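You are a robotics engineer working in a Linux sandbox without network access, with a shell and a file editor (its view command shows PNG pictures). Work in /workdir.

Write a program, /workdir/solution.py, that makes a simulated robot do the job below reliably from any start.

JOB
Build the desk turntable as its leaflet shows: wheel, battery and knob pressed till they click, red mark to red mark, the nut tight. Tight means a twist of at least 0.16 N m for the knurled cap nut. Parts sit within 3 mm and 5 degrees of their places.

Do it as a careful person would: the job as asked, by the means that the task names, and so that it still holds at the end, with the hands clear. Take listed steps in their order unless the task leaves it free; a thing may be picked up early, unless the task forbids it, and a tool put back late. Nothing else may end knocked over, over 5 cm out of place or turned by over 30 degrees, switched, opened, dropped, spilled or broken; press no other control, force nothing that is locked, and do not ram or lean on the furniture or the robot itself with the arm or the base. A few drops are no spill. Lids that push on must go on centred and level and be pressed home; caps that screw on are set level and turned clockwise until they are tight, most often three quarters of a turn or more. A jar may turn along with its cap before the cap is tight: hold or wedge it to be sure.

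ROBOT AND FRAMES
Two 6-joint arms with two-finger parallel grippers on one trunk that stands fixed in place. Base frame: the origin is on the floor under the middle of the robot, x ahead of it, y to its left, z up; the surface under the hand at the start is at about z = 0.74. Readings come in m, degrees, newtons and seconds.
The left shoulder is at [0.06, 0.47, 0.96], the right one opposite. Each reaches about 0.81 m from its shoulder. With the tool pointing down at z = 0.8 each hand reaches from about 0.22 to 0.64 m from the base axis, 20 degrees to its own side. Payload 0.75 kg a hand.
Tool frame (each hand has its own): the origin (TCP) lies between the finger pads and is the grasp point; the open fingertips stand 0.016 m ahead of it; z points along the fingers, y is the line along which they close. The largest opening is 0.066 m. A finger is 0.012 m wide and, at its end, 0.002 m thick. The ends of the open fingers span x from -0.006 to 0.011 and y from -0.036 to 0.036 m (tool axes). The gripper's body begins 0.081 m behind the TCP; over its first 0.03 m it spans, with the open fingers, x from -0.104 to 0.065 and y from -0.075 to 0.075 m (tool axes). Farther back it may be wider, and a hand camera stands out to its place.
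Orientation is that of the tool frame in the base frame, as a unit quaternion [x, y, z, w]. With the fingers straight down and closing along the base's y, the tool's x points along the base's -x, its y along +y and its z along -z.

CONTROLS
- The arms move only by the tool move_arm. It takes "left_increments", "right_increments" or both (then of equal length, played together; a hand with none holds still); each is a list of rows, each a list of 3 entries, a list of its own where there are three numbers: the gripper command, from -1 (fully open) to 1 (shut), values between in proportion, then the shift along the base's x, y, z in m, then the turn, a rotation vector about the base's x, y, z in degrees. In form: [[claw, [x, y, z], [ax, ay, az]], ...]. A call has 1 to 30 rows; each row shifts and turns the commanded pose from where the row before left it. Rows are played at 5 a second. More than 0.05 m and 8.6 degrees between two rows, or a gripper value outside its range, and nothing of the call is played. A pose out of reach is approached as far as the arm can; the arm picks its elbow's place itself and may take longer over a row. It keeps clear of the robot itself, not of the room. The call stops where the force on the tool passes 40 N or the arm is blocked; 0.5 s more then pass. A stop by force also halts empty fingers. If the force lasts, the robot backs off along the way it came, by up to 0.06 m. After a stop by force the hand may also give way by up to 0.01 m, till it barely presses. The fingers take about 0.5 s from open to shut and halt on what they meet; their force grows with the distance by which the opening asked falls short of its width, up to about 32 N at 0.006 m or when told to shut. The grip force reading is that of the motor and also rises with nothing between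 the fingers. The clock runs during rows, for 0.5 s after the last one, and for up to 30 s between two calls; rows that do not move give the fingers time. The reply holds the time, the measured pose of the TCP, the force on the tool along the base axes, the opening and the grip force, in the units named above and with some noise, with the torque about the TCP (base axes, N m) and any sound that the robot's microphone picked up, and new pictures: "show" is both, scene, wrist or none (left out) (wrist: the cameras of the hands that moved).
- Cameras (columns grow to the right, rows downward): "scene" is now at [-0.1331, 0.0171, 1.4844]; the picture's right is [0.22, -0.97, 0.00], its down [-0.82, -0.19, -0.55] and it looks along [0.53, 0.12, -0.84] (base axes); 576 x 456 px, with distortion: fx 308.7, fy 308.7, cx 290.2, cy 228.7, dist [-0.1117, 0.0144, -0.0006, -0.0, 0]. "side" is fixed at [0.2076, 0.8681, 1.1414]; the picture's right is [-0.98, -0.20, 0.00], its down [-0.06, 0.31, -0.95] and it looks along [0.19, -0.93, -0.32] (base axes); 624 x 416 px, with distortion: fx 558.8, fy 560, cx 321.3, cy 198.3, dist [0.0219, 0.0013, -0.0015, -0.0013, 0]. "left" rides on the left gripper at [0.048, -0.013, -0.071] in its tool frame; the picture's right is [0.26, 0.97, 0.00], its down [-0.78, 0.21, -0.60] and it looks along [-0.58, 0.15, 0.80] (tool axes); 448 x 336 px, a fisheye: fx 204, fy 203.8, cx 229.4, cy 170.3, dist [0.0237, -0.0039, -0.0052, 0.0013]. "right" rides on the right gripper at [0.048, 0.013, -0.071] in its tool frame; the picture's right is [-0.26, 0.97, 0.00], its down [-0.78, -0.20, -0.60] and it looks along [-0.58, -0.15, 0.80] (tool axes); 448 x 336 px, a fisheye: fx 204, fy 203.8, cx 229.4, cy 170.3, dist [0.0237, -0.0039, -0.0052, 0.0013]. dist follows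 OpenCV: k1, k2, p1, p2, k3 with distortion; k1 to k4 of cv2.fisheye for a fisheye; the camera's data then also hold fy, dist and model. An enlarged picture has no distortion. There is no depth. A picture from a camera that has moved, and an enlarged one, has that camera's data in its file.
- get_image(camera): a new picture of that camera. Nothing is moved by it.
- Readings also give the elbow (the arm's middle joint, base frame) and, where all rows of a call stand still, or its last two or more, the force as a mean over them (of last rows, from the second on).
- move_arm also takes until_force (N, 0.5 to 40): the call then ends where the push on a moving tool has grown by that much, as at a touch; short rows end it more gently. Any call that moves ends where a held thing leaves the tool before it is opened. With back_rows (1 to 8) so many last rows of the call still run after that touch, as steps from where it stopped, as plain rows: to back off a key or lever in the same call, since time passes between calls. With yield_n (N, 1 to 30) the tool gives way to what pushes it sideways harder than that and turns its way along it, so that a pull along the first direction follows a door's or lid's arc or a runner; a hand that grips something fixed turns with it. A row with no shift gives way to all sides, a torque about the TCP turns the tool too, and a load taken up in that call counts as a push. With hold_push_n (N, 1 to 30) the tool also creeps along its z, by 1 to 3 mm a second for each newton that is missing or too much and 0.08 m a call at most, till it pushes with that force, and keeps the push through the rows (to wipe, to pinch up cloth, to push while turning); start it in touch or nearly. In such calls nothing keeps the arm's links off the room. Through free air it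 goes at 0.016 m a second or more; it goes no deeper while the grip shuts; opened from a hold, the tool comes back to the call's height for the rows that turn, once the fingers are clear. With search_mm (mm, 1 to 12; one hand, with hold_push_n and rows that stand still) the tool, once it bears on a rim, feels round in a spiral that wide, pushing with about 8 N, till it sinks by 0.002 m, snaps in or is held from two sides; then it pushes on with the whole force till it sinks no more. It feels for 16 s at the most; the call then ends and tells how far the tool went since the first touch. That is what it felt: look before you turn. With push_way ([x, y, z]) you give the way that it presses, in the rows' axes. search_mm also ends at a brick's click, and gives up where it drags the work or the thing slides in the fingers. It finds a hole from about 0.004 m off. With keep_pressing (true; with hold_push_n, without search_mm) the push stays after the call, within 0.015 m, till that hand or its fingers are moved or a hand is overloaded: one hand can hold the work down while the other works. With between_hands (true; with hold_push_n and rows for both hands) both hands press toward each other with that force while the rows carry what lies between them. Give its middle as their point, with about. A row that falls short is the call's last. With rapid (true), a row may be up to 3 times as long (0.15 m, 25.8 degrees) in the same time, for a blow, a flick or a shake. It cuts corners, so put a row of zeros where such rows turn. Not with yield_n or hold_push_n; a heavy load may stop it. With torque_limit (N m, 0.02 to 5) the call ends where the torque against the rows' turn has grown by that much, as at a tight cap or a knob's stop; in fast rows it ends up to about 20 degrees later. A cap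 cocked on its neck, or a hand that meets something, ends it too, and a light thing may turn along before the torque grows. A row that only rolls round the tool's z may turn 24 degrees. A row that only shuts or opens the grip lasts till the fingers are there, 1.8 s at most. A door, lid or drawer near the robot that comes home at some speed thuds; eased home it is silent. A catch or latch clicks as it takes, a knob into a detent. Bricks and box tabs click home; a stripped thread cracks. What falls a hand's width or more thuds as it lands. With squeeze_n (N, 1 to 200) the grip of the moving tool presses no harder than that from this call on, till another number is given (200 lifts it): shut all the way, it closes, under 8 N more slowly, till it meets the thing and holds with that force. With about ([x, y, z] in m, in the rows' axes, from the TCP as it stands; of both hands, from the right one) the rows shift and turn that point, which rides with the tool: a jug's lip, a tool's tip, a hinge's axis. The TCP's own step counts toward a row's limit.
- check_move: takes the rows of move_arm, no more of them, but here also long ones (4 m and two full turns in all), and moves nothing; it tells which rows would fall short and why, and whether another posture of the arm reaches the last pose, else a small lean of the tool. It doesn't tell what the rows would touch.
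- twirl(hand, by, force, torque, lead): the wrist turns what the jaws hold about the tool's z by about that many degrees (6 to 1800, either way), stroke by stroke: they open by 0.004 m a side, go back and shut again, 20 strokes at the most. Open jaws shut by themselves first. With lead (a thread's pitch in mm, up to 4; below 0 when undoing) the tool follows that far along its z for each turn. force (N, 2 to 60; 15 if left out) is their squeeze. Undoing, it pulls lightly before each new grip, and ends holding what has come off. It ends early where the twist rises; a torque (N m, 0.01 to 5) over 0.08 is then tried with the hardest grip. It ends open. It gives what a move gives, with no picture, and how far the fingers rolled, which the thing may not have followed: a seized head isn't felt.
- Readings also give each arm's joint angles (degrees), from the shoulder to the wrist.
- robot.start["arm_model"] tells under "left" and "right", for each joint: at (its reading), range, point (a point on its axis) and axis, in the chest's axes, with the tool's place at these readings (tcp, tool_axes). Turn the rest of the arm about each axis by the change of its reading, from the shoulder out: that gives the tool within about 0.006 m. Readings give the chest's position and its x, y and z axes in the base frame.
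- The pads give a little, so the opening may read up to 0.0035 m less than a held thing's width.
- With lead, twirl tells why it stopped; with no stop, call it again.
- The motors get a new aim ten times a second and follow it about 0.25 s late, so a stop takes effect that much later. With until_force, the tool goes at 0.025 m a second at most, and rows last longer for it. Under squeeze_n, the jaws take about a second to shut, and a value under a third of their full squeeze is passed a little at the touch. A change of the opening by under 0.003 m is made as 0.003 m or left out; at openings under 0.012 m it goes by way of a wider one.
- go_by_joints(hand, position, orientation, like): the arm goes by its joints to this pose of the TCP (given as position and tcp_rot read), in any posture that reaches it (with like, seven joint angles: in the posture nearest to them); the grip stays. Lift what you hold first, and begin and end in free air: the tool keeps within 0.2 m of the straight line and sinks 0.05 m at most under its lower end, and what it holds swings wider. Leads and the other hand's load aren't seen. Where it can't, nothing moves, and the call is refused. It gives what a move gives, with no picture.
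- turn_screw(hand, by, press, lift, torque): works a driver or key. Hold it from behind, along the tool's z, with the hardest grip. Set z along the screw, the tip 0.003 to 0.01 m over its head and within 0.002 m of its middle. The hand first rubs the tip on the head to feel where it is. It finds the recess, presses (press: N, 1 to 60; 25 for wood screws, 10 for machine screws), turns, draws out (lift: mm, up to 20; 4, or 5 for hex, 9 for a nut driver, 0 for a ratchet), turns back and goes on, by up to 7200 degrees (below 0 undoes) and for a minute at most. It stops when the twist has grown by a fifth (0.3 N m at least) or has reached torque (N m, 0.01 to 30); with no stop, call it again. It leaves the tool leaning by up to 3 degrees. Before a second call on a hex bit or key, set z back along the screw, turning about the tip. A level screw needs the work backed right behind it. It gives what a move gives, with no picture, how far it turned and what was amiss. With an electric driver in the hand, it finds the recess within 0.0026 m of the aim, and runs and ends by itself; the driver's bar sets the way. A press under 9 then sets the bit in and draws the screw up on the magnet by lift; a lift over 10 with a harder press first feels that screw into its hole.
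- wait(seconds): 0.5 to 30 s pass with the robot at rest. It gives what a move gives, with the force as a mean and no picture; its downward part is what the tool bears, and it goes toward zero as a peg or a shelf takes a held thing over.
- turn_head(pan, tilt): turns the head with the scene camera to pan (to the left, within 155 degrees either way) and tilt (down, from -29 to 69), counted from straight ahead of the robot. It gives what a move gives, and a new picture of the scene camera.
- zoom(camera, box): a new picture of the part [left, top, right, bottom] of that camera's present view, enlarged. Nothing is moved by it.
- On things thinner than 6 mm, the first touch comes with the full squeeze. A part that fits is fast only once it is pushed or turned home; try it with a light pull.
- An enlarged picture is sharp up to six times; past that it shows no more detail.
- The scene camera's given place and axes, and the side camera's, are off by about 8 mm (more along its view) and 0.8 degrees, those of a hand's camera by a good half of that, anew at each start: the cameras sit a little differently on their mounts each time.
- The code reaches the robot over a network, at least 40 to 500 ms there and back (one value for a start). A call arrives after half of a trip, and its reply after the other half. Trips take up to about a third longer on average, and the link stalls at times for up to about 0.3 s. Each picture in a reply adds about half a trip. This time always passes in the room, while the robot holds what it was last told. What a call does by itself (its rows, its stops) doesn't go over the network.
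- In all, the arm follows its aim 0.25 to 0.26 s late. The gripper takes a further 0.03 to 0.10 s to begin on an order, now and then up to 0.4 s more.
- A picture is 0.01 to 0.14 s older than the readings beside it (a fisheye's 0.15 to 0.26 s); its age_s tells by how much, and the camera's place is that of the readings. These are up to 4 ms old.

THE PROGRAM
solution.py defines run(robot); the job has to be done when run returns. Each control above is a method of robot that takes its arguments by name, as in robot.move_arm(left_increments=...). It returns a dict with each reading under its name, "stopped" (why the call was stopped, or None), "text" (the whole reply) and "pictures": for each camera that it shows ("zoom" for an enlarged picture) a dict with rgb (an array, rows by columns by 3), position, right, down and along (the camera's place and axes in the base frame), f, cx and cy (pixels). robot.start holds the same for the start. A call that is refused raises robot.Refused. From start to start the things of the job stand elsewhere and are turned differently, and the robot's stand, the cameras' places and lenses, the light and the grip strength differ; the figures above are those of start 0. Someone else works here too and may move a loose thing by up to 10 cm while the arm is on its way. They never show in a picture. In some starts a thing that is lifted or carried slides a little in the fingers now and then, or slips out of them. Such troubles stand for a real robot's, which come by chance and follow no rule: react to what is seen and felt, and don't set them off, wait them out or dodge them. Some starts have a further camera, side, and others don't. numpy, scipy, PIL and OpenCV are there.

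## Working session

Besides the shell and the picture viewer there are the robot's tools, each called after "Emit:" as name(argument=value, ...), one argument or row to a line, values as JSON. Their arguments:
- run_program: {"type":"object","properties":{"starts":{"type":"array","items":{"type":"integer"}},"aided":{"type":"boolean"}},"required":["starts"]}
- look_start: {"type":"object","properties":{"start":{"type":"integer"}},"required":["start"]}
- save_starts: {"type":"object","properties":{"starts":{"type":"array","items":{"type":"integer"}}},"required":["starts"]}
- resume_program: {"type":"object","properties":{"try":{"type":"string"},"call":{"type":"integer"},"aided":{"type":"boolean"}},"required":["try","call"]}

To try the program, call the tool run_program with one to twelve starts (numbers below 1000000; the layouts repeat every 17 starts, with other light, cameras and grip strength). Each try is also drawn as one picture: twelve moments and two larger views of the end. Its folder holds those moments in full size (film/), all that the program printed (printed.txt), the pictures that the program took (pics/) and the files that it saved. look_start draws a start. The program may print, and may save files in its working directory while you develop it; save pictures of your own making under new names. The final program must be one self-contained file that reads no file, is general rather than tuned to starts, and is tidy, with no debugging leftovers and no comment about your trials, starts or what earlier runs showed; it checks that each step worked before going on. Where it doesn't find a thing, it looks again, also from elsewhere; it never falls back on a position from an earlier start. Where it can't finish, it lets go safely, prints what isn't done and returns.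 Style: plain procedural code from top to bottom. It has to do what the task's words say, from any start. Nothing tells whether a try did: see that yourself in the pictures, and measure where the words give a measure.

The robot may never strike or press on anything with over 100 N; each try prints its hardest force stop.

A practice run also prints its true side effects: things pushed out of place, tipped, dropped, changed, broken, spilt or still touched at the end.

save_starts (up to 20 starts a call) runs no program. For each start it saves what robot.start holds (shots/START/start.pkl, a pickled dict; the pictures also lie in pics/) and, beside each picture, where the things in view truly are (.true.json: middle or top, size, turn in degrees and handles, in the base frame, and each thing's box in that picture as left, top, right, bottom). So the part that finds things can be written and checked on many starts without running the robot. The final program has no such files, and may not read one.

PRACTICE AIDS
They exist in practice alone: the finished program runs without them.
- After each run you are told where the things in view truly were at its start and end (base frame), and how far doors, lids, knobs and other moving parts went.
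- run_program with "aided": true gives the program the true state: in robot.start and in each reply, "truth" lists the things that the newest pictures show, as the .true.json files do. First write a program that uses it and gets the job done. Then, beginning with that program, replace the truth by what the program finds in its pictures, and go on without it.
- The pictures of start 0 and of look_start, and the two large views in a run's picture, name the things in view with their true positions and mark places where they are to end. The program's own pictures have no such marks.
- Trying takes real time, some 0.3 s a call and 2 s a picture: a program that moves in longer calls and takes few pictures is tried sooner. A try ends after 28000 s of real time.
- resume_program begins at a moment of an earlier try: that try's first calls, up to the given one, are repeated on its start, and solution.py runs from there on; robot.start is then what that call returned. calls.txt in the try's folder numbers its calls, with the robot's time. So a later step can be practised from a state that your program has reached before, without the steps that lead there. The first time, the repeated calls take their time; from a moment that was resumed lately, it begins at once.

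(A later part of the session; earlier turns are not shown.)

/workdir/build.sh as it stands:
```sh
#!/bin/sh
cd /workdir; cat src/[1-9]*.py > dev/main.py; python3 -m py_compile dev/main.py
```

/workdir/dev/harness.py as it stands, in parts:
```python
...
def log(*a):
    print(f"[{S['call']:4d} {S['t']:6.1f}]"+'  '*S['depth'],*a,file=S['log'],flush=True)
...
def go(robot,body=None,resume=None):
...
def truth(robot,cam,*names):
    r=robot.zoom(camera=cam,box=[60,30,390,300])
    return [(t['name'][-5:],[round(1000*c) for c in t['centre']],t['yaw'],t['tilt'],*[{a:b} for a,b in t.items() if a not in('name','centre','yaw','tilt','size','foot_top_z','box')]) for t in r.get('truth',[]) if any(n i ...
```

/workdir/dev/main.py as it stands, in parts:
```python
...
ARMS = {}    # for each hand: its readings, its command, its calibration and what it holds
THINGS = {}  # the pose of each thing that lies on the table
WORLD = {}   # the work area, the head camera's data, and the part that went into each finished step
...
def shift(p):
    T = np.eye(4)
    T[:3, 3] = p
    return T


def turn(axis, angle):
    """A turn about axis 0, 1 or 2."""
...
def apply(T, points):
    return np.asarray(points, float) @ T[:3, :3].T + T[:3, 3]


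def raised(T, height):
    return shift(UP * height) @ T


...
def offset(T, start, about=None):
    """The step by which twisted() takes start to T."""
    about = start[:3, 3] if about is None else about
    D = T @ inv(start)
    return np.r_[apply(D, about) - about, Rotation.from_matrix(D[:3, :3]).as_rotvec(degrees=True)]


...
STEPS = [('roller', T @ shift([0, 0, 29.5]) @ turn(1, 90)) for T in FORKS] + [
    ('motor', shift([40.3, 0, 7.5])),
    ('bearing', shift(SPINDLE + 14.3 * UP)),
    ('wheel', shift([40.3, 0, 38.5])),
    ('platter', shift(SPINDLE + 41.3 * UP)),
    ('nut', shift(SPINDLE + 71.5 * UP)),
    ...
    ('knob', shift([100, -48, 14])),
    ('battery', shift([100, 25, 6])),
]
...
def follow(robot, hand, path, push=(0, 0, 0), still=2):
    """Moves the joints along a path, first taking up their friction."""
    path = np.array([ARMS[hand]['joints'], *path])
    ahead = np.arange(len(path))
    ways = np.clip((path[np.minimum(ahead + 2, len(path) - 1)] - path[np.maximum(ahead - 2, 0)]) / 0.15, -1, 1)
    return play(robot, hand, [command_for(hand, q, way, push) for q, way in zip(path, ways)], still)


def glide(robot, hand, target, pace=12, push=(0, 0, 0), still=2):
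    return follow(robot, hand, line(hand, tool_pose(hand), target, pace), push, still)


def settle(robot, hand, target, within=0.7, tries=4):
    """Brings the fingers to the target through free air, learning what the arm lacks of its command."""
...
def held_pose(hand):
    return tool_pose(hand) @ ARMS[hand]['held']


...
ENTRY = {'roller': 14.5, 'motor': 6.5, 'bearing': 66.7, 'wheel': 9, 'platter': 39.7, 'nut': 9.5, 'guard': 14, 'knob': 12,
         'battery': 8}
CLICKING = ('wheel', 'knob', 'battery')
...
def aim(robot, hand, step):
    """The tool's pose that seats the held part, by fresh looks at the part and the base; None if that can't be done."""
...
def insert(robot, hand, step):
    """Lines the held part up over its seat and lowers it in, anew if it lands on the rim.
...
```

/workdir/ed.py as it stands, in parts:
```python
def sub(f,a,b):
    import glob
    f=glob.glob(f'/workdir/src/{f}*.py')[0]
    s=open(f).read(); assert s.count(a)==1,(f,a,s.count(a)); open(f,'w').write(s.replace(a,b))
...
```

```bash
cd /workdir && cat dev/harness.py; cat lg; cat mo; cat ed.py; cat rp.py
```

```text
"""Dev harness: logs, overlays, checkpoints, replay."""
import sys, os, time, pickle, copy, traceback, glob
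sys.path.insert(0,'/workdir/dev')
import numpy as np, cv2
import main as M
np.set_printoptions(precision=1,suppress=True,linewidth=200)
S=dict(call=0,t=0,depth=0,log=None,fits=[],truth={},save=True,npic=0,replies={},last=None)
def log(*a):
    print(f"[{S['call']:4d} {S['t']:6.1f}]"+'  '*S['depth'],*a,file=S['log'],flush=True)
class Proxy:
    def __init__(s,robot): s.robot=robot; s.start=robot.start; s.Refused=robot.Refused
    def __getattr__(s,name):
        def call(**k):
            S['call']+=1
            try: r=getattr(s.robot,name)(**k)
            except s.Refused as e: log('REFUSED',name,e); raise
            S['t']=r.get('time_s',S['t'])
            if 'left_position' in r: S['last']=r
            if S['save']:
                with open('replies.pkl','ab') as f:
                    pickle.dump((S['call'],name,k,{**r,'pictures':{c:{a:b for a,b in p.items() if a!='rgb' or name=='turn_head'} for c,p in r.get('pictures',{}).items()}}),f)
            extra=[l for l in r['text'].split('\n') if not l.startswith(('time_s','left_','right_','chest','head pan','left joints allow','right joints allow','truth')) and l.strip()]
            if r.get('heard'): log('heard',r['heard'])
            extra=[l for l in extra if not l.startswith(('stops so far','heard'))]
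            if name!='zoom' and (r.get('stopped') or extra and name!='turn_head' and extra!=['ok']): log('<<',name,r.get('stopped'),' | '.join(extra)[:300])
            seen={}
            for t in r.get('truth') or []: seen.setdefault(t['name'],[]).append(t)
            S['truth'].update(seen)
            return r
        return call
def short(a):
    if isinstance(a,np.ndarray):
        if a.shape==(4,4): return f"<{a[0,3]:.1f},{a[1,3]:.1f},{a[2,3]:.1f} t{M.angle_between(a[:3,2],M.UP*np.sign(a[2,2]+1e-9)):.1f} y{M.heading(a[:,0]):.0f}>"
        return str(a) if a.size<8 else '.'
    if isinstance(a,dict): return ('{'+' '.join(f'{k}={short(v)}' for k,v in a.items() if k!='grip')+'}') if 'grip' in a else '.'
    if isinstance(a,tuple): return '('+' '.join(map(short,a))+')'
    if isinstance(a,(float,np.floating)): return f'{a:.2f}'
    if isinstance(a,(str,int,bool,np.bool_,np.integer)) or a is None: return str(a)
    return ''
def overlay(tag):
    byview={}
    for shape,X,q,views,blinds in S['fits']:
        for v in views:
            e=byview.setdefault(id(v),(v,{}))[1]; k=len(shape['edges'])
            if k not in e or q>e[k][2]: e[k]=(shape,X,q,blinds)
    S['fits'].clear()
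    for v,e in byview.values():
        im=np.clip(v['image'],0,255).astype('u1'); y=14
        for shape,X,q,blinds in e.values():
            for u in M.outline(v.get('shape',shape),X,v,blinds,5)[1]: cv2.circle(im,(int(u[0]*16),int(u[1]*16)),12,(255,0,255),-1,cv2.LINE_AA,4)
        cv2.putText(im,f"{v.get('call',0)} {tag} "+' '.join(f'{x[2]:.2f}' for x in e.values()),(3,14),0,0.5,(255,0,0),1,cv2.LINE_AA)
        cv2.imwrite(f"{S['dir']}/{v.get('call',0):04d}_{tag}.jpg",im[...,::-1],[1,92])
    return [[round(x[2],2) for x in e.values()] for v,e in byview.values()]
def trace(name,pic=False,post=None,enter=False):
    if not hasattr(M,name): return
    f=getattr(M,name)
    def g(*a,**k):
        args=' '.join(filter(None,map(short,a)))
        if enter: log(name,args); S['depth']+=1
        if pic: S['fits'].clear()
        try: r=f(*a,**k)
        finally: S['depth']-=enter
        o=overlay(name) if pic else ''
        p=post(r,*a) if post else ''
        if p is not None: log('=',name,'' if enter else args,'->',short(r),o,p)
        return r
    setattr(M,name,g)
def miss(r,robot,hand,target,*a,**k):
    L=S['last']; return f"err{M.offset(M.tool_pose(hand),target)} F{np.array(L[hand+'_wrist_force'])}"
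def state(): return copy.deepcopy((M.ARMS,M.THINGS,{k:v for k,v in M.WORLD.items()}))
def restore(st):
    for d,s in zip((M.ARMS,M.THINGS,M.WORLD),copy.deepcopy(st)): d.clear(); d.update(s)
def checkpoint():
    if S['save']: pickle.dump(state(),open(f"cp/{S['call']:04d}.pkl",'wb'))
def install(dir='ov',logfile='log.txt'):
    S['log']=open(logfile,'w') if logfile else sys.stdout; S['dir']=dir; os.makedirs(dir,exist_ok=True)
    if S['save']: os.makedirs('cp',exist_ok=True)
    fit=M.fit
    def fit2(shape,X,views,freedom,blinds=(),*a,**k):
        r=fit(shape,X,views,freedom,blinds,*a,**k); S['fits'].append((shape,r[0],r[1],views,blinds)); return r
    M.fit=fit2
    zoom=M.zoom
    def zoom2(*a,**k):
        v=zoom(*a,**k); v['call']=S['call']; return v
    M.zoom=zoom2
    ov=M.overview
    def ov2(*a,**k):
        S['view']=ov(*a,**k); return S['view']
    M.overview=ov2
    def surveyed(r,*a,**k):
        S['fits'].clear(); v=S['view']; im=np.clip(v['image'],0,255).astype('u1')
        for n,X in M.THINGS.items():
            for u in M.outline(M.shape_of(M.kind_of(n)),X,v,M.obstacles(n),3)[1]: cv2.circle(im,(int(u[0]*16),int(u[1]*16)),8,(255,0,255),-1,cv2.LINE_AA,4)
        cv2.imwrite(f"{S['dir']}/{v['call']:04d}_survey.jpg",im[...,::-1],[1,92])
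        return 'missing '+str([n for n in M.NAMES if n not in M.THINGS and n not in M.WORLD['done'].values()])
    trace('survey',post=surveyed); trace('search',post=lambda r,robot,n,*a:short(M.THINGS.get(n)))
    for n in ('calibrate','advance','pick','mount','insert','pull_base','set_down','tighten','put_aside','tap_home','audit','look_around','twist_nut','grip_nut','make_room','click_home'): trace(n,enter=True)
    trace('find_fingers'); trace('choose_stand'); trace('plan'); trace('solve_zeros',post=lambda *a:str([M.ARMS[h]['zero'] for h in M.SIDE]))
    trace('inspect',True,lambda r,robot,h,n:short(M.THINGS.get(n)))
    trace('find_held',True,lambda r,robot,h,*a:f"{M.ARMS[h]['held'][:3,3]} z{M.ARMS[h]['held'][:3,2]*57.3} w{M.ARMS[h]['opening']:.1f}")
    trace('find_base',True,lambda *a:short(M.THINGS.get('base')))
    trace('check_seat',True,lambda r,robot,h,step,*a:'' if r[0] is None else str(M.offset(r[0],M.nearest_alike(M.STEPS[step][0],M.THINGS['base']@M.STEPS[step][1],r[0]),M.middle_of(M.STEPS[step][0],r[0]))))
    for n in ('glide','settle','travel','press'): trace(n,post=miss)
    trace('roll',post=lambda r,robot,h,*a,**k:f"q{M.ARMS[h]['joints'][5]:.1f} T{r[h+'_wrist_torque'][2]} w{M.ARMS[h]['opening']:.1f} z{M.held_pose(h)[2,3]-M.THINGS['base'][2,3]:.1f}")
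    trace('set_jaws',post=lambda r,robot,h,*a:f"w{M.ARMS[h]['opening']:.1f}")
    for n in ('next_move','mount','tighten'):
        def wrap(f,n=n):
            def g(*a,**k):
                log('---- CHECKPOINT',n,S['call']); checkpoint()
                try: return f(*a,**k)
                except Exception:
                    if n=='next_move': log('EXC',traceback.format_exc()); S['depth']=0
                    raise
            return g
        setattr(M,n,wrap(getattr(M,n)))
def go(robot,body=None,resume=None):
    install(); p=Proxy(robot)
    if resume:
        restore(pickle.load(open(f'/workdir/runs/{resume[0]}/cp/{resume[1]:04d}.pkl','rb'))); S['call']=resume[1]; S['last']=robot.start
        M.wake=lambda r:None; M.WORLD.setdefault('doubts',{})
    t=time.time()
    try: (body or M.run)(p)
    except Exception as e:
        log(traceback.format_exc()); print('EXC',repr(e)[:200])
    print('done',len(M.WORLD['done']),'cpu',round(time.process_time()),'calls',S['call'],'t',S['t'],'real',round(time.time()-t))
class Replay:
    class Refused(Exception): pass
    def __init__(s,run,call):
        s.run=f'/workdir/runs/{run}'; s.R={}; s.n=call; s.start=None
        with open(s.run+'/replies.pkl','rb') as f:
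            try:
                while True: c,name,k,r=pickle.load(f); s.R[c]=(name,k,r)
            except EOFError: pass
        fs=sorted(glob.glob(s.run+'/pics/*_zoom.png'),key=lambda f:int(f.split('/')[-1].split('_')[0])); cs=[c for c in s.R if s.R[c][0]=='zoom']
        s.files=dict(zip(cs,fs[len(fs)-len(cs):]))
    def __getattr__(s,name):
        def call(**k):
            s.n+=1; n,kk,r=s.R[s.n]
            if n!=name: raise StopIteration(f'diverged at {s.n}: {name} vs {n}')
            r=copy.deepcopy(r)
            if name=='zoom': r['pictures']['zoom']['rgb']=cv2.imread(s.files[s.n])[...,::-1]
            return r
        return call
def replay(run,call,logfile=None):
    S['save']=False
    if S['log'] is None: install('/workdir/v/ov',logfile)
    restore(pickle.load(open(f'/workdir/runs/{run}/cp/{call:04d}.pkl','rb'))); S['call']=call
    return Proxy(Replay(run,call))
def truth(robot,cam,*names):
    r=robot.zoom(camera=cam,box=[60,30,390,300])
    return [(t['name'][-5:],[round(1000*c) for c in t['centre']],t['yaw'],t['tilt'],*[{a:b} for a,b in t.items() if a not in('name','centre','yaw','tilt','size','foot_top_z','box')]) for t in r.get('truth',[]) if any(n in t['name'] for n in names)]
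#!/bin/bash
# lg RUN [from] [to] [regex]: compact log
grep -v "joints allow\|CHECKPOINT\|= search" /workdir/runs/$1/log.txt | awk -v a=${2:-0} -v b=${3:-99999} '{n=substr($0,2,4)+0; if(n>=a&&n<=b) print}' | sed -E 's/^\[ *([0-9]+) +([0-9]+)\.[0-9]\] */\1 /; s/ -> (True|None)//; s/ +/ /g; s/(glide|settle|travel|press) (left|right) <[^>]*>/\1/; s/ (left|right) / /; s/(move_arm None )?hand out of reach, approached as far as the arm can://; s/(plan [a-z]+( [0-9])?) <[^>]*>/\1/; s/ = / /; s/the commanded pose is now.*//' | grep -E "${4:-.}" | cut -c1-${W:-170}
#!/bin/bash
# mo cols scale files...
python3 /workdir/montage.py /workdir/v/a.png "$@"
def sub(f,a,b):
    import glob
    f=glob.glob(f'/workdir/src/{f}*.py')[0]
    s=open(f).read(); assert s.count(a)==1,(f,a,s.count(a)); open(f,'w').write(s.replace(a,b))
def func(f,name,new):
    import glob,re
    f=glob.glob(f'/workdir/src/{f}*.py')[0]
    s=open(f).read(); m=re.search(r'^def '+name+r'\(.*?(?=\n\n\n|\n*\Z)',s,re.S|re.M); assert m,name
    open(f,'w').write(s[:m.start()]+new.strip('\n')+s[m.end():] if new else s[:m.start()]+s[m.end()+3:])
import sys,pickle,numpy as np
def load(run):
    R={}
    with open(f'/workdir/runs/{run}/replies.pkl','rb') as f:
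        try:
            while True: c,name,k,r=pickle.load(f); R[c]=(name,k,r)
        except EOFError: pass
    return R
if __name__=='__main__':
    R=load(sys.argv[1])
    for c in range(int(sys.argv[2]),int(sys.argv[3])+1):
        name,k,r=R[c]
        if name=='zoom':
            if len(sys.argv)>4: print(c,[(t['centre'],t['yaw'],t['tilt'],{a:b for a,b in t.items() if a not in('name','centre','yaw','tilt','size','foot_top_z','box')}) for t in r.get('truth',[]) if any(a in t['name'] for a in sys.argv[4:])])
            continue
        h=k.get('hand') or [a for a in k if 'incr' in a][0].split('_')[0]
        print(c,name,r['time_s'],np.round(np.array(r[h+'_position'])*1000,1),r[h+'_wrist_force'],r[h+'_wrist_torque'],r[h+'_gripper_width'],r[h+'_grasp_force'],r['stopped'] or '',r.get('heard',''))
```

```bash
cd /workdir && ./lg 019_start35 590 680 | head -70; ls runs/019_start35/ov | tail -20
```

```text
591 survey missing []
591 plan battery -> {hand=right width=50 pick=<428.8,-197.8,769.0 t0.0 y-60> put=<399.7,-55.8,774.6 t0.3 y-72> place=None cost=0.12} 
591 advance battery 10
591 pick battery <400.4,-58.2,745.6 t0.3 y-72> None
591 plan battery None -> {hand=right width=50 pick=<428.8,-197.8,769.0 t0.0 y-60> put=<399.7,-55.8,774.6 t0.3 y-72> place=None cost=0.12} 
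593 travel err[ 0. 2.1 -1.3 -0.1 -0. 0.2] F[ 0.8 -0.3 2.9]
594 inspect battery -> 0.07 [[0.76]] <428.1,-201.7,740.0 t0.2 y-60>
595 glide err[-0.4 0.9 -0.4 -0.2 0. 0. ] F[1.2 1.5 2.2]
595 settle err[-0.4 0.9 -0.4 -0.2 0. 0. ] F[1.2 1.5 2.2]
596 glide err[-0.6 -1.1 -1.6 -0.2 0.1 -0. ] F[0.4 1.3 3.3]
596 settle err[-0.6 -1.1 -1.6 -0.2 0.1 -0. ] F[0.4 1.3 3.3]
597 set_jaws 0 5 w49.0
597 pick -> {hand=right width=50 pick=<426.9,-199.6,769.0 t0.2 y-60> put=<399.7,-55.8,774.6 t0.3 y-72> place=None cost=0.12 pose=<428.1,-201.7,740.0 t0.2 y-60>} 
598 glide err[ 0.9 0.6 -0.8 0.2 -0.4 0.2] F[ 4.6 3.4 -4. ]
599 travel err[-0.2 -1.2 -2.6 -0.1 0.1 -0.2] F[0.8 0.3 1.9]
599 mount 10
599 insert 10
600 find_held [[0.75]] [ 1.3 0.2 27.3] z[ 0.1 -0.2 -57.3] w49.0
601 find_base <100.0,25.0,6.0 t0.0 y0> -> . [[0.65]] <345.9,28.0,740.3 t0.5 y-72>
602 glide err[-0.8 0.3 -2.3 -0.1 0. -0. ] F[1.4 3.2 7.8]
603 glide err[-0.9 -0.3 -1.8 -0.1 0. -0. ] F[ 2.6 3.3 -4.3]
604 glide err[-0.3 -0.3 -0.7 0.1 0.2 0.1] F[-2.6 -2.6 -2.8]
604 settle err[-0.3 -0.3 -0.7 0.1 0.2 0.1] F[-2.6 -2.6 -2.8]
605 glide err[ 0.5 1.1 6.1 0.4 -0.1 0.2] F[-0.6 -1.2 5.5]
606 glide err[-0.6 -0.9 0.3 -0.4 -0. -0.4] F[ 0.1 -1.5 -4.7]
607 find_held [[0.74]] [ 1.3 0.2 27.2] z[ 0.1 -0.2 -57.3] w49.0
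608 find_base <100.0,25.0,6.0 t0.0 y0> -> . [[0.65]] <346.3,28.0,740.8 t0.4 y-72>
609 glide err[-0.6 -0.8 1.4 0. -0.2 -0.2] F[-0.6 -0.9 1.4]
610 glide err[-0.9 -0.9 0.1 -0.1 0. 0.4] F[-5.9 -7.9 0.1]
611 glide err[ 0.2 -0.6 0.2 0.1 0. 0.2] F[-6.5 -7.3 0.8]
612 glide err[ 1.2 0.1 1.3 0.1 0. -0.2] F[-4.3 -5.9 1.2]
613 glide err[ 1.6 0.4 1.4 0.1 -0.1 -0.2] F[ 0.3 0.5 -0.2]
614 glide err[ 0.6 -0. -0.8 0.1 0. -0.2] F[ 4.6 4.7 -0.5]
614 settle err[ 0.6 -0. -0.8 0.1 0. -0.2] F[ 4.6 4.7 -0.5]
615 glide err[ 0.1 1.1 4.9 0.5 -0.4 -0.1] F[-1.1 -2.6 6.7]
616 glide err[-1.6 -0.6 -2.5 0. -0.1 -0.1] F[ 3. 4.3 -5.1]
617 find_held [[0.76]] [ 1.3 0.2 27.2] z[ 0. -0.3 -57.3] w49.0
618 find_base <100.0,25.0,6.0 t0.0 y0> -> . [[0.66]] <346.2,27.5,740.8 t0.5 y-72>
619 glide err[-0.8 -0.1 -1.3 -0. -0.2 -0. ] F[-2.8 -4.8 1.5]
620 glide err[-0.1 1.1 2.5 -0.2 -0. -0.1] F[-5.5 -7.2 0.3]
621 glide err[-0.4 0.4 0.1 -0. -0.2 0. ] F[ 3.9 3.9 -0.1]
622 glide err[-0.4 1.1 2.2 -0. -0. 0. ] F[-5.6 -5.7 0.1]
623 glide err[-0.8 -1.2 -2.6 -0.1 0. 0.1] F[ 1.1 2.4 -0.3]
624 glide err[-1. -2.4 -2.2 -0.2 0.3 0.2] F[-1.8 -1. -3.6]
624 settle err[-1. -2.4 -2.2 -0.2 0.3 0.2] F[-1.8 -1. -3.6]
625 glide err[ 0.5 1.6 5.3 0.5 -0.1 -0. ] F[-8.1 -9.3 8.4]
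626 glide err[-0.4 -0.5 -3.7 -0.2 0.1 0.1] F[-1. 0.2 -4.9]
627 find_held [[0.77]] [ 1.2 0.1 27.3] z[ 0.2 -0.1 -57.3] w49.0
628 find_base <100.0,25.0,6.0 t0.0 y0> -> . [[0.63]] <346.0,27.8,740.9 t0.4 y-72>
629 glide err[ 0.2 -0.4 -1.6 -0. 0.2 -0.1] F[-5.8 -6.5 0.5]
630 glide err[ 0.4 0. -1.1 0. 0. -0.1] F[ 6.2 6.2 -3.3]
631 glide err[ 0.4 0.1 0.2 0.1 -0. -0.1] F[ 7.1 7.8 -3.4]
631 settle err[ 0.4 0.1 0.2 0.1 -0. -0.1] F[ 7.1 7.8 -3.4]
632 glide err[ 0.7 1.7 4.9 0.3 -0.2 -0. ] F[ 0.1 -0.7 6.6]
633 glide err[-1.2 -0.3 -0.8 -0.3 0.2 0. ] F[ 2.5 2.8 -4.8]
634 find_held [[0.75]] [ 1.3 0.2 27.2] z[ 0.1 -0.3 -57.3] w49.0
635 find_base <100.0,25.0,6.0 t0.0 y0> -> . [[0.66]] <346.1,27.7,740.6 t0.4 y-72>
636 glide err[-0.3 0.6 0.3 0.1 0.1 0.1] F[1.4 1.1 1.7]
637 glide err[-0. 0.1 0.1 -0.1 -0. 0.2] F[ 0.3 -0.7 -1.7]
637 settle err[-0. 0.1 0.1 -0.1 -0. 0.2] F[ 0.3 -0.7 -1.7]
638 glide err[ 0.7 1.6 5.3 0.3 -0.2 -0.1] F[-3.8 -3.2 6. ]
639 glide err[-0.9 -0.2 -0.7 -0.4 0.2 0. ] F[ 2.8 2.8 -4.2]
640 find_held [[0.76]] [ 1.3 0.2 27.2] z[ 0.1 -0.4 -57.3] w49.0
641 find_base <100.0,25.0,6.0 t0.0 y0> -> . [[0.66]] <346.3,27.8,740.5 t0.3 y-72>
642 glide err[-1. 0.6 1.8 -0. 0.1 -0. ] F[1.7 2. 1.7]
643 glide err[ 0.8 -0. -2. 0.1 -0. 0.1] F[1.5 2.2 0.9]
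644 glide err[-0.8 -1.4 -1. -0.6 0.1 -0.4] F[ 1.3 -0.4 -5. ]
645 glide err[ 0.2 1.6 0.4 0.3 -0.2 -0. ] F[ 7. 8.5 -3.4]
646 glide err[-1.2 -0.8 -1.2 -0.1 0.2 0. ] F[ 1.8 2.8 -1.5]
647 glide err[ 2.3 2.1 3.7 0.3 -0.1 0.2] F[-2.8 -2.8 -0.8]
1146_find_held.jpg
1147_find_base.jpg
1153_find_held.jpg
1154_find_base.jpg
1163_find_held.jpg
1164_find_base.jpg
1168_find_held.jpg
1169_find_base.jpg
1176_find_held.jpg
1177_find_base.jpg
1186_find_held.jpg
1187_find_base.jpg
1196_find_held.jpg
1197_find_base.jpg
1206_find_held.jpg
1207_find_base.jpg
1216_find_held.jpg
1217_find_base.jpg
1227_check_seat.jpg
1227_find_base.jpg
```

```bash
cd /workdir && for s in 37 38 43 46 47; do echo == $s; ./lg 019_start$s 0 99999 'CHECK|plan battery|advance battery|mount' | head -8; ls runs/019_start$s/cp | tr '\n' ' ' | tail -c 200; done; cat st.py
```

```text
== 37
210 mount 0
220 mount 
233 mount 1
245 mount 
257 mount 2
268 mount 
280 mount 3
295 mount 
l 0566.pkl 0582.pkl 0595.pkl 0711.pkl 0720.pkl 0731.pkl 0834.pkl 0843.pkl 0859.pkl 0871.pkl 0978.pkl 0987.pkl 0999.pkl 1097.pkl 1106.pkl 1119.pkl 1237.pkl 1246.pkl 1263.pkl 1275.pkl 1368.pkl 1377.pkl == 38
156 mount 0
170 mount 
197 mount 1
209 mount 
223 mount 2
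234 mount 
245 mount 3
260 mount 
l 0508.pkl 0523.pkl 0537.pkl 0557.pkl 0568.pkl 0667.pkl 0676.pkl 0687.pkl 0794.pkl 0803.pkl 0814.pkl 0909.pkl 0918.pkl 0932.pkl 1028.pkl 1037.pkl 1048.pkl 1145.pkl 1154.pkl 1165.pkl 1261.pkl 1270.pkl == 43
83 plan battery . -> {hand=right width=50 pick=<321.4,-173.9,760.5 t53.4 y75> put=<266.3,-212.5,765.2 t37.5 y-120> place=<262.0,-220.0,740.0 t0.0 y-120> cost=6.96} 
83 advance battery 10 <385.0,-90.0,738.9 t0.1 y-81> .
83 plan battery . -> {hand=right width=50 pick=<321.4,-173.9,760.5 t53.4 y75> put=<266.3,-212.5,765.2 t37.5 y-120> place=<262.0,-220.0,740.0 t0.0 y-120> cost=6.96} 
86 plan battery . -> {hand=right width=50 pick=<324.1,-170.3,760.0 t29.2 y-105> put=<606.0,-202.3,765.7 t60.0 y-90> place=<606.0,-194.0,740.0 t0.0 y-90> cost=9.49} 
162 mount 0
174 mount 
187 mount 1
199 mount 
l 0595.pkl 0604.pkl 0616.pkl 0724.pkl 0733.pkl 0747.pkl 0854.pkl 0863.pkl 0876.pkl 0980.pkl 0989.pkl 1001.pkl 1102.pkl 1111.pkl 1124.pkl 1236.pkl 1245.pkl 1257.pkl 1371.pkl 1380.pkl 1391.pkl 1485.pkl == 46
158 mount 0
176 mount 
189 mount 1
204 mount 
217 mount 2
229 mount 
240 mount 3
274 mount 
l 0545.pkl 0558.pkl 0671.pkl 0680.pkl 0693.pkl 0811.pkl 0820.pkl 0832.pkl 0955.pkl 0964.pkl 0981.pkl 0994.pkl 1113.pkl 1122.pkl 1133.pkl 1257.pkl 1266.pkl 1278.pkl 1400.pkl 1409.pkl 1421.pkl 1534.pkl == 47
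66 plan battery . -> {hand=right width=50 pick=<402.4,80.9,760.6 t44.9 y-149> put=<336.3,-300.8,764.0 t45.0 y150> place=<328.0,-296.0,740.0 t0.0 y-30> cost=6.00} 
66 advance battery 10 <370.0,-15.0,738.7 t0.0 y-80> .
66 plan battery . -> {hand=right width=50 pick=<402.4,80.9,760.6 t44.9 y-149> put=<336.3,-300.8,764.0 t45.0 y150> place=<328.0,-296.0,740.0 t0.0 y-30> cost=6.00} 
171 mount 0
183 mount 
196 mount 1
207 mount 
222 mount 2
l 0703.pkl 0712.pkl 0723.pkl 0826.pkl 0835.pkl 0846.pkl 0946.pkl 0955.pkl 0966.pkl 1083.pkl 1092.pkl 1104.pkl 1211.pkl 1220.pkl 1234.pkl 1344.pkl 1353.pkl 1364.pkl 1471.pkl 1480.pkl 1492.pkl 1605.pkl import re,glob,sys,numpy as np,collections
np.set_printoptions(precision=2,suppress=True,linewidth=200)
I=collections.defaultdict(list); C=collections.defaultdict(list); Hd=collections.defaultdict(list); P=collections.defaultdict(list); B=[]
K=['roller']*3+'motor bearing wheel platter nut guard knob battery'.split()
for f in sorted(sum([glob.glob(f'runs/{p}*/log.txt') for p in sys.argv[1:]],[])):
    part=None; n=0
    for l in open(f):
        if m:=re.search(r'\] +advance (\w+)',l): part=m[1]
        if m:=re.search(r'= inspect \w+ (\w+).*\[\[(.*)\]\] (\S+)',l): I[m[1]].append(float(m[2].split(',')[-1])*(-1 if m[3]=='None' else 1))
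        if m:=re.search(r'= check_seat \w+ (\d+) .*(True|False)\) \[\[(.*?)\]\] \[(.*)\]',l): C[K[int(m[1])]].append([float(m[3].split(',')[-1]),*map(float,m[4].split())])
        if m:=re.search(r'= find_held .*\[\[(.*?)\]\]',l): Hd[part].append(float(m[1])); n+=1
        if m:=re.search(r'= find_base .*\[\[(.*?)\]\]',l): B.append(float(m[1].split(',')[-1]))
        if re.search(r'\] +insert ',l): n=0
        if re.search(r'= insert ',l): P[part].append(n if '<' in l else -n)
print('inspect'); [print(' ',k,len(v),np.sort(v)[:8],np.median(v)) for k,v in I.items()]
print('held'); [print(' ',k,len(v),np.sort(v)[:6],np.median(v)) for k,v in Hd.items()]
print('base',np.sort(B)[:10],np.median(B))
print('seat')
for k,v in C.items():
    v=np.array(v); print(' ',k,len(v),'q',v[:,0].min(),'xy',np.sort(np.hypot(v[:,1],v[:,2]))[-3:],'z',np.percentile(v[:,3],[0,10,50,90,100]),'ang',np.sort(np.linalg.norm(v[:,4:],axis=1))[-3:])
print('pecks'); [print(' ',k,dict(sorted(collections.Counter(v).items()))) for k,v in P.items()]
```

```bash
cd /workdir && python3 - <<'E'
from ed import *
sub(2,"shift([100, 25, 6])","shift([100, 25, 8])")
sub(8,"'battery': 8}","'battery': 6}")
E
./build.sh
cat > solution.py <<'E'
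import sys; sys.path.insert(0,'/workdir/dev')
import harness as H, numpy as np
from main import *
import main as M
def rel(hand):
    X=inv(THINGS['base']@STEPS[10][1])@held_pose(hand)
    return f"c{apply(X,[11,25,0])-[11,25,0]} m{X[:3,3]} r{offset(X,np.eye(4))[3:]}"
def body(robot):
    hand='right'; step=10
    for trial,(al,be,inset,depth,fx,fy,fz) in enumerate([(10,4.5,2.5,3,1.5,1.0,1),(10,4.5,2.5,3,1.5,1.0,1),(10,4.5,2.5,3,2.5,2,2),(7,3,2,3,2.5,2,2),(7,3,2,3,1.5,1,1),(12,6,3,3,1.5,1,0)]):
        target=M.aim(robot,hand,step)
        S=THINGS['base']@STEPS[step][1]
        c=np.array([11,25,0.])
        def at(share,inset,z):
            return S@shift(c+[-inset,-inset,z])@turn(1,al*share)@turn(0,-be*share)@shift(-c)@inv(S)@target
        M.settle(robot,hand,at(1,inset,9),within=1,tries=3); H.log('T over',rel(hand))
        M.glide(robot,hand,at(1,inset,6-depth),pace=2); H.log('T down',rel(hand))
        push=S[:3,:3]@[fx,fy,-fz]
        M.glide(robot,hand,at(1,0,6-depth),pace=1,push=push); H.log('T side',rel(hand))
        push=S[:3,:3]@[fx,fy,-fz-1]
        M.glide(robot,hand,at(0,0,1),pace=1,push=push); H.log('T upright',rel(hand))
        M.follow(robot,hand,[ARMS[hand]['joints']]*2)
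        H.log('T rest',rel(hand),H.truth(robot,hand,'battery','base'))
        if WORLD['clicks']>2: break
        M.glide(robot,hand,raised(target,16),pace=4)
def run(robot): H.go(robot,body,resume=('019_start35',599))
E
```

```text
(no output)
```

Emit:
resume_program(
  try="019_start35",
  call=599,
  aided=true,
)

```text
start 35: the program ran to its end; ended at 1206 s after 63 calls; force stops 0; side effects: tt battery is still touched; picture: runs/020_start35/film.png
truly, at the start (base frame, m): turntable base middle [0.5, 0.032, 0.781], turned -78.0 degrees; roller middle [0.489, 0.256, 0.764], turned -30.0 degrees; roller middle [0.349, 0.093, 0.752], turned 148.0 degrees; roller middle [0.444, 0.256, 0.764], turned -12.0 degrees; brass bearing middle [0.358, 0.183, 0.754], turned 6.0 degrees; stepper motor middle [0.35, 0.234, 0.76], turned -71.0 degrees; dotted platter middle [0.505, -0.222, 0.755], turned -102.0 degrees; wheel guard middle [0.317, -0.039, 0.768], turned -76.0 degrees; drive wheel middle [0.244, 0.205, 0.747], turned -89.0 degrees; knurled cap nut middle [0.242, 0.264, 0.748], turned 97.0 degrees; battery pack middle [0.325, -0.111, 0.751], turned 120.0 degrees; speed knob middle [0.275, -0.172, 0.75], turned -175.0 degrees; roller holder middle [0.486, 0.231, 0.756], turned -88.0 degrees; green plug middle [0.355, -0.379, 0.745], turned 0.0 degrees; white plug middle [0.296, -0.379, 0.746], turned 0.0 degrees; green plug middle [0.401, -0.379, 0.745], turned 0.0 degrees
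truly, at the end (base frame, m): turntable base middle [0.358, 0.019, 0.781], turned -72.0 degrees; roller middle [0.393, 0.052, 0.77], turned -12.0 degrees; roller middle [0.329, 0.11, 0.77], turned 108.0 degrees; roller middle [0.311, 0.026, 0.77], turned -132.0 degrees; brass bearing middle [0.344, 0.062, 0.769], turned 24.0 degrees; stepper motor middle [0.37, -0.019, 0.768], turned -72.0 degrees; dotted platter middle [0.344, 0.062, 0.797], turned -72.0 degrees; wheel guard middle [0.373, -0.028, 0.783], turned -72.0 degrees; drive wheel middle [0.37, -0.019, 0.786], turned -22.0 degrees; knurled cap nut middle [0.345, 0.062, 0.82], turned 15.0 degrees; battery pack middle [0.411, -0.071, 0.778], turned -73.0 degrees; speed knob middle [0.343, -0.091, 0.765], turned -157.0 degrees; copper heat sink middle [0.408, 0.5, 0.757], turned -84.0 degrees; laser module middle [0.408, 0.57, 0.761], turned -90.0 degrees; green plug middle [0.401, -0.379, 0.745], turned 0.0 degrees; roller holder middle [0.486, 0.231, 0.756], turned -88.0 degrees
done 10 cpu 3 calls 662 t 1205.7 real 169
```

```bash
cd /workdir; W=230 ./lg 020_start35 0 9999 'T |heard|find_|glide' | grep -v "^[0-9]* glide.*xx" | head -90
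```

```text
600 find_held [[0.74]] [ 1.3 0.2 27.2] z[ 0.1 -0.3 -57.3] w49.0
601 find_base <100.0,25.0,8.0 t0.0 y0> -> . [[0.65]] <345.7,27.8,740.4 t0.6 y-72>
602 glide err[-0.6 -0.7 -3.4 -0.1 -0. -0.2] F[ 4. 4.5 -4.3]
603 glide err[ 0. 0.1 0.1 -0.1 0.1 0. ] F[-0.5 0. -4. ]
603 T over c[-2.6 -2.5 9.1] m[-2.1 -2.4 12.9] r[-4.6 9.9 0.4]
604 glide err[-0.2 -0.5 0.2 -0.1 -0.1 0. ] F[2. 2.2 3.3]
604 T down c[-2.1 -2.8 3.2] m[-1.6 -2.8 7. ] r[-4.5 9.9 0.4]
605 glide err[-0.9 1.1 1.3 0.3 0.4 0.1] F[-9.7 -1.1 1.1]
605 T side c[-1.6 -0.7 4.1] m[-1. -0.6 8.1] r[-4.8 10.4 0.5]
606 glide err[ 0.9 0.4 4. 1.2 0.3 -0.4] F[-8.2 -0.9 5.8]
606 T upright c[-0.6 0.9 4.7] m[-0.7 1. 5. ] r[ 0. 1.3 -0.4]
608 T rest c[-0.8 1. 4.9] m[-1. 1.1 5.1] r[ 0.1 1.4 -0.4] [(' base', [350, 30, 781], -72.0, 0), (' pack', [405, -57, 768], -72.0, 2)]
609 glide err[ 0.8 -1.8 -1.5 0.1 0.2 0.2] F[ 1.3 1.3 -4.5]
610 find_held [[0.77]] [ 1.3 0.1 27.3] z[ 0.2 -0.2 -57.3] w49.0
611 find_base <100.0,25.0,8.0 t0.0 y0> -> . [[0.67]] <346.4,27.3,741.0 t0.4 y-73>
612 glide err[-0.4 -1.8 -2.6 -0.1 -0. 0.2] F[ 6.8 8.5 -3.9]
613 glide err[ 0.3 -1.1 -1.5 0. -0.1 0.2] F[-3.3 -4.6 -2.8]
614 glide err[ 2.3 2.1 5. 0.3 -0.1 -0.4] F[-4.6 -5.8 -1.1]
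614 T over c[-3.8 0.3 14. ] m[-3.4 0.4 17.9] r[-4.3 10.2 0. ]
615 glide err[-1.3 -0.8 -0.8 -0. 0.3 -0. ] F[2.2 2.5 8.4]
615 T down c[-2.2 -4.1 2.1] m[-1.7 -4. 6.1] r[-4.7 10. 0.3]
616 glide err[-0. 1.2 1.5 0.4 0.2 0.4] F[-10.6 -1.6 1.1]
616 T side c[-1.5 0.3 4.4] m[-0.8 0.3 8.3] r[-4.6 10.5 0.8]
617 glide err[ 0.6 0.7 3.5 1.1 0.2 -0.2] F[-6.8 0.1 3.4]
617 T upright c[-0.9 0.7 4.3] m[-1. 0.8 4.5] r[ 0.2 1.1 -0.2]
619 T rest c[-1.3 0.7 4.5] m[-1.4 0.7 4.7] r[ 0.2 1.2 -0.2] [(' base', [350, 30, 781], -72.0, 0), (' pack', [405, -57, 769], -72.0, 1)]
620 glide err[-0.3 -0.7 -0.7 0. 0. -0.3] F[ 1.3 0.4 -4.4]
621 find_held [[0.75]] [ 1.3 0.2 27.2] z[ 0.2 -0.3 -57.3] w49.0
622 find_base <100.0,25.0,8.0 t0.0 y0> -> . [[0.66]] <346.5,27.1,740.8 t0.3 y-72>
623 glide err[-1. 0.4 -0.6 -0.1 0. 0.2] F[ 5.7 7.1 -3.3]
624 glide err[-0. -0.1 -0.1 -0.1 0. 0.1] F[-0.1 -0.5 -3. ]
624 T over c[-2.4 -2.6 8.9] m[-1.9 -2.5 12.7] r[-4.6 9.9 0.4]
625 glide err[-0.8 -0.6 -0.4 0.1 -0.1 -0.1] F[ 0.1 -0.1 1.1]
625 T down c[-2.1 -3.4 2.7] m[-1.7 -3.3 6.5] r[-4.4 10.1 0.3]
626 glide err[ 3.9 -4.7 0.8 0.6 0.5 -0.8] F[-13.2 -1.4 4.1]
626 T side c[5.5 2. 3.6] m[5.8 2.3 7.7] r[-4.7 10.8 -0.4]
627 glide err[ 6.1 -6.2 3.6 0.3 0.7 -0.8] F[-11.6 -4.8 6.8]
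627 T upright c[7.9 3.5 4.3] m[7.5 3.6 4.6] r[-0.6 0.5 -0.8]
629 T rest c[7.6 3.3 4.4] m[7.3 3.5 4.7] r[-0.6 0.5 -0.8] [(' base', [356, 23, 781], -72.0, 0), (' pack', [410, -65, 768], -73.0, 1)]
630 glide err[-1.4 -0.7 -1.2 -0.1 0.3 -0. ] F[ 1.2 -0.4 -3.3]
631 find_held [[0.78]] [ 1.2 0.2 27.2] z[ 0.5 -0.4 -57.3] w49.0
632 find_base <100.0,25.0,8.0 t0.0 y0> -> . [[0.64]] <351.6,19.9,740.9 t0.4 y-73>
633 glide err[-1.8 -1.4 -0.7 -0.1 0.1 -0.2] F[ 7.7 8.7 -2.5]
634 glide err[-0.4 -0.1 0.2 -0.1 0.2 -0. ] F[-6.4 -7.6 0.2]
634 T over c[-2. -2.5 9.1] m[-1.8 -2.5 11.8] r[-3.2 7. 0.2]
635 glide err[-0.2 -0.4 1. -0. -0. -0.2] F[0.3 2. 1.1]
635 T down c[-1.6 -2.4 4. ] m[-1.5 -2.3 6.6] r[-3. 7. -0.]
636 glide err[ 1.5 -1.2 1.7 0.5 0.4 -0.6] F[-13.6 -2.1 5.6]
636 T side c[1.5 0.9 4.6] m[1.5 1. 7.4] r[-3.1 7.6 -0.4]
637 glide err[ 3.7 -3. 3.9 0.8 0.5 -1. ] F[-14.1 -4.1 8.4]
637 T upright c[3.9 2.3 4.6] m[3.5 2.5 4.9] r[-0.2 0.9 -1. ]
639 T rest c[3.5 1.9 5.1] m[3.1 2.1 5.3] r[-0.3 0.8 -0.9] [(' base', [358, 19, 781], -72.0, 0), (' pack', [413, -68, 769], -73.0, 1)]
640 glide err[-0.2 0.3 -0.6 -0.2 0.1 0.1] F[ 0.9 -1.2 -3.9]
641 find_held [[0.76]] [ 1.1 0.2 27.2] z[ 0.7 -0.4 -57.3] w49.0
642 find_base <100.0,25.0,8.0 t0.0 y0> -> . [[0.65]] <354.5,16.7,740.9 t0.2 y-73>
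643 glide err[-1.6 0.4 -0.5 -0.3 0.1 -0.1] F[ 7.2 8.6 -3.7]
644 glide err[-0.7 -0.6 -1.8 -0.1 -0.1 0.1] F[ 4.2 4.6 -3.3]
645 glide err[-0.3 -0.5 -1. -0. -0.1 0.1] F[-1.9 -1.3 -2.2]
645 T over c[-1.6 -2.3 8.1] m[-1.3 -2.3 10.7] r[-2.9 6.9 0.3]
646 glide err[ 1.8 2.1 2.9 0.6 -0.6 0. ] F[-2. -3.1 1.7]
646 T down c[-3.7 0.7 6.2] m[-3.4 0.7 8.6] r[-2.2 7.4 0.3]
647 glide err[ 9.5 -5.3 2.5 0.5 -0.3 -0.9] F[-4.1 -2.7 3.4]
647 T side c[8. 7.6 5.7] m[7.9 7.8 8.2] r[-2.5 7.4 -0.6]
648 glide err[14.6 -9.7 5.1 0.3 -0.4 -1.2] F[-5.3 -7.9 5.4]
648 T upright c[14. 11. 6.3] m[13.5 11.2 6.2] r[ 0.4 0.2 -1.2]
650 T rest c[12.7 12.5 8.7] m[12.2 12.7 8.6] r[ 0.4 0.3 -1.2] [(' base', [358, 19, 781], -72.0, 0), (' pack', [428, -77, 773], -74.0, 1)]
651 glide err[ 0.7 0.6 1.1 0.1 0.2 -0.2] F[ 6.4 7.5 -3.7]
652 find_held [[0.74]] [ 1.1 0.3 27.2] z[ 0.6 -0.4 -57.3] w49.0
653 find_base <100.0,25.0,8.0 t0.0 y0> -> . [[0.66]] <354.4,16.4,740.7 t0.3 y-73>
654 glide err[ 1.4 -0.7 0.4 0.1 -0.4 -0. ] F[ 3.4 4.6 -1.2]
655 glide err[-0. 0.1 2.1 0.2 0.4 -0. ] F[-7. -6.3 -0.7]
656 glide err[ 1.4 -0.3 -0.1 0.1 -0.3 -0. ] F[4.4 2.8 0.4]
656 T over c[-2.4 -1.6 9.1] m[-1.6 -1.5 13.8] r[-5.7 12. 0.6]
657 glide err[ 0.1 0.4 0.8 -0.1 -0.1 0.1] F[-2.5 -2.7 0.9]
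657 T down c[-3.3 -2.7 3.8] m[-2.5 -2.6 8.6] r[-5.9 11.9 0.7]
658 glide err[ 9.6 -6.3 2.8 0.4 -0.4 -0.8] F[-7.5 -7. 1.6]
658 T side c[9. 7.5 6. ] m[ 9.5 7.7 10.6] r[-5.4 12.3 -0.1]
659 glide err[14.6 -9.8 5.6 -0.1 -0.5 -1.2] F[ 1.5 -2.3 8.7]
659 T upright c[14.3 11. 6.9] m[13.7 11.2 6.6] r[ 0.4 -0.2 -1.2]
661 T rest c[13.6 10.1 7.5] m[13. 10.3 7.4] r[ 0.3 -0.2 -1.2] [(' base', [358, 19, 781], -72.0, 0), (' pack', [426, -79, 771], -74.0, 1)]
662 glide err[-0.6 -0.8 -1.6 -0.4 0.5 -0.1] F[ 2.6 3. -4.3]
```

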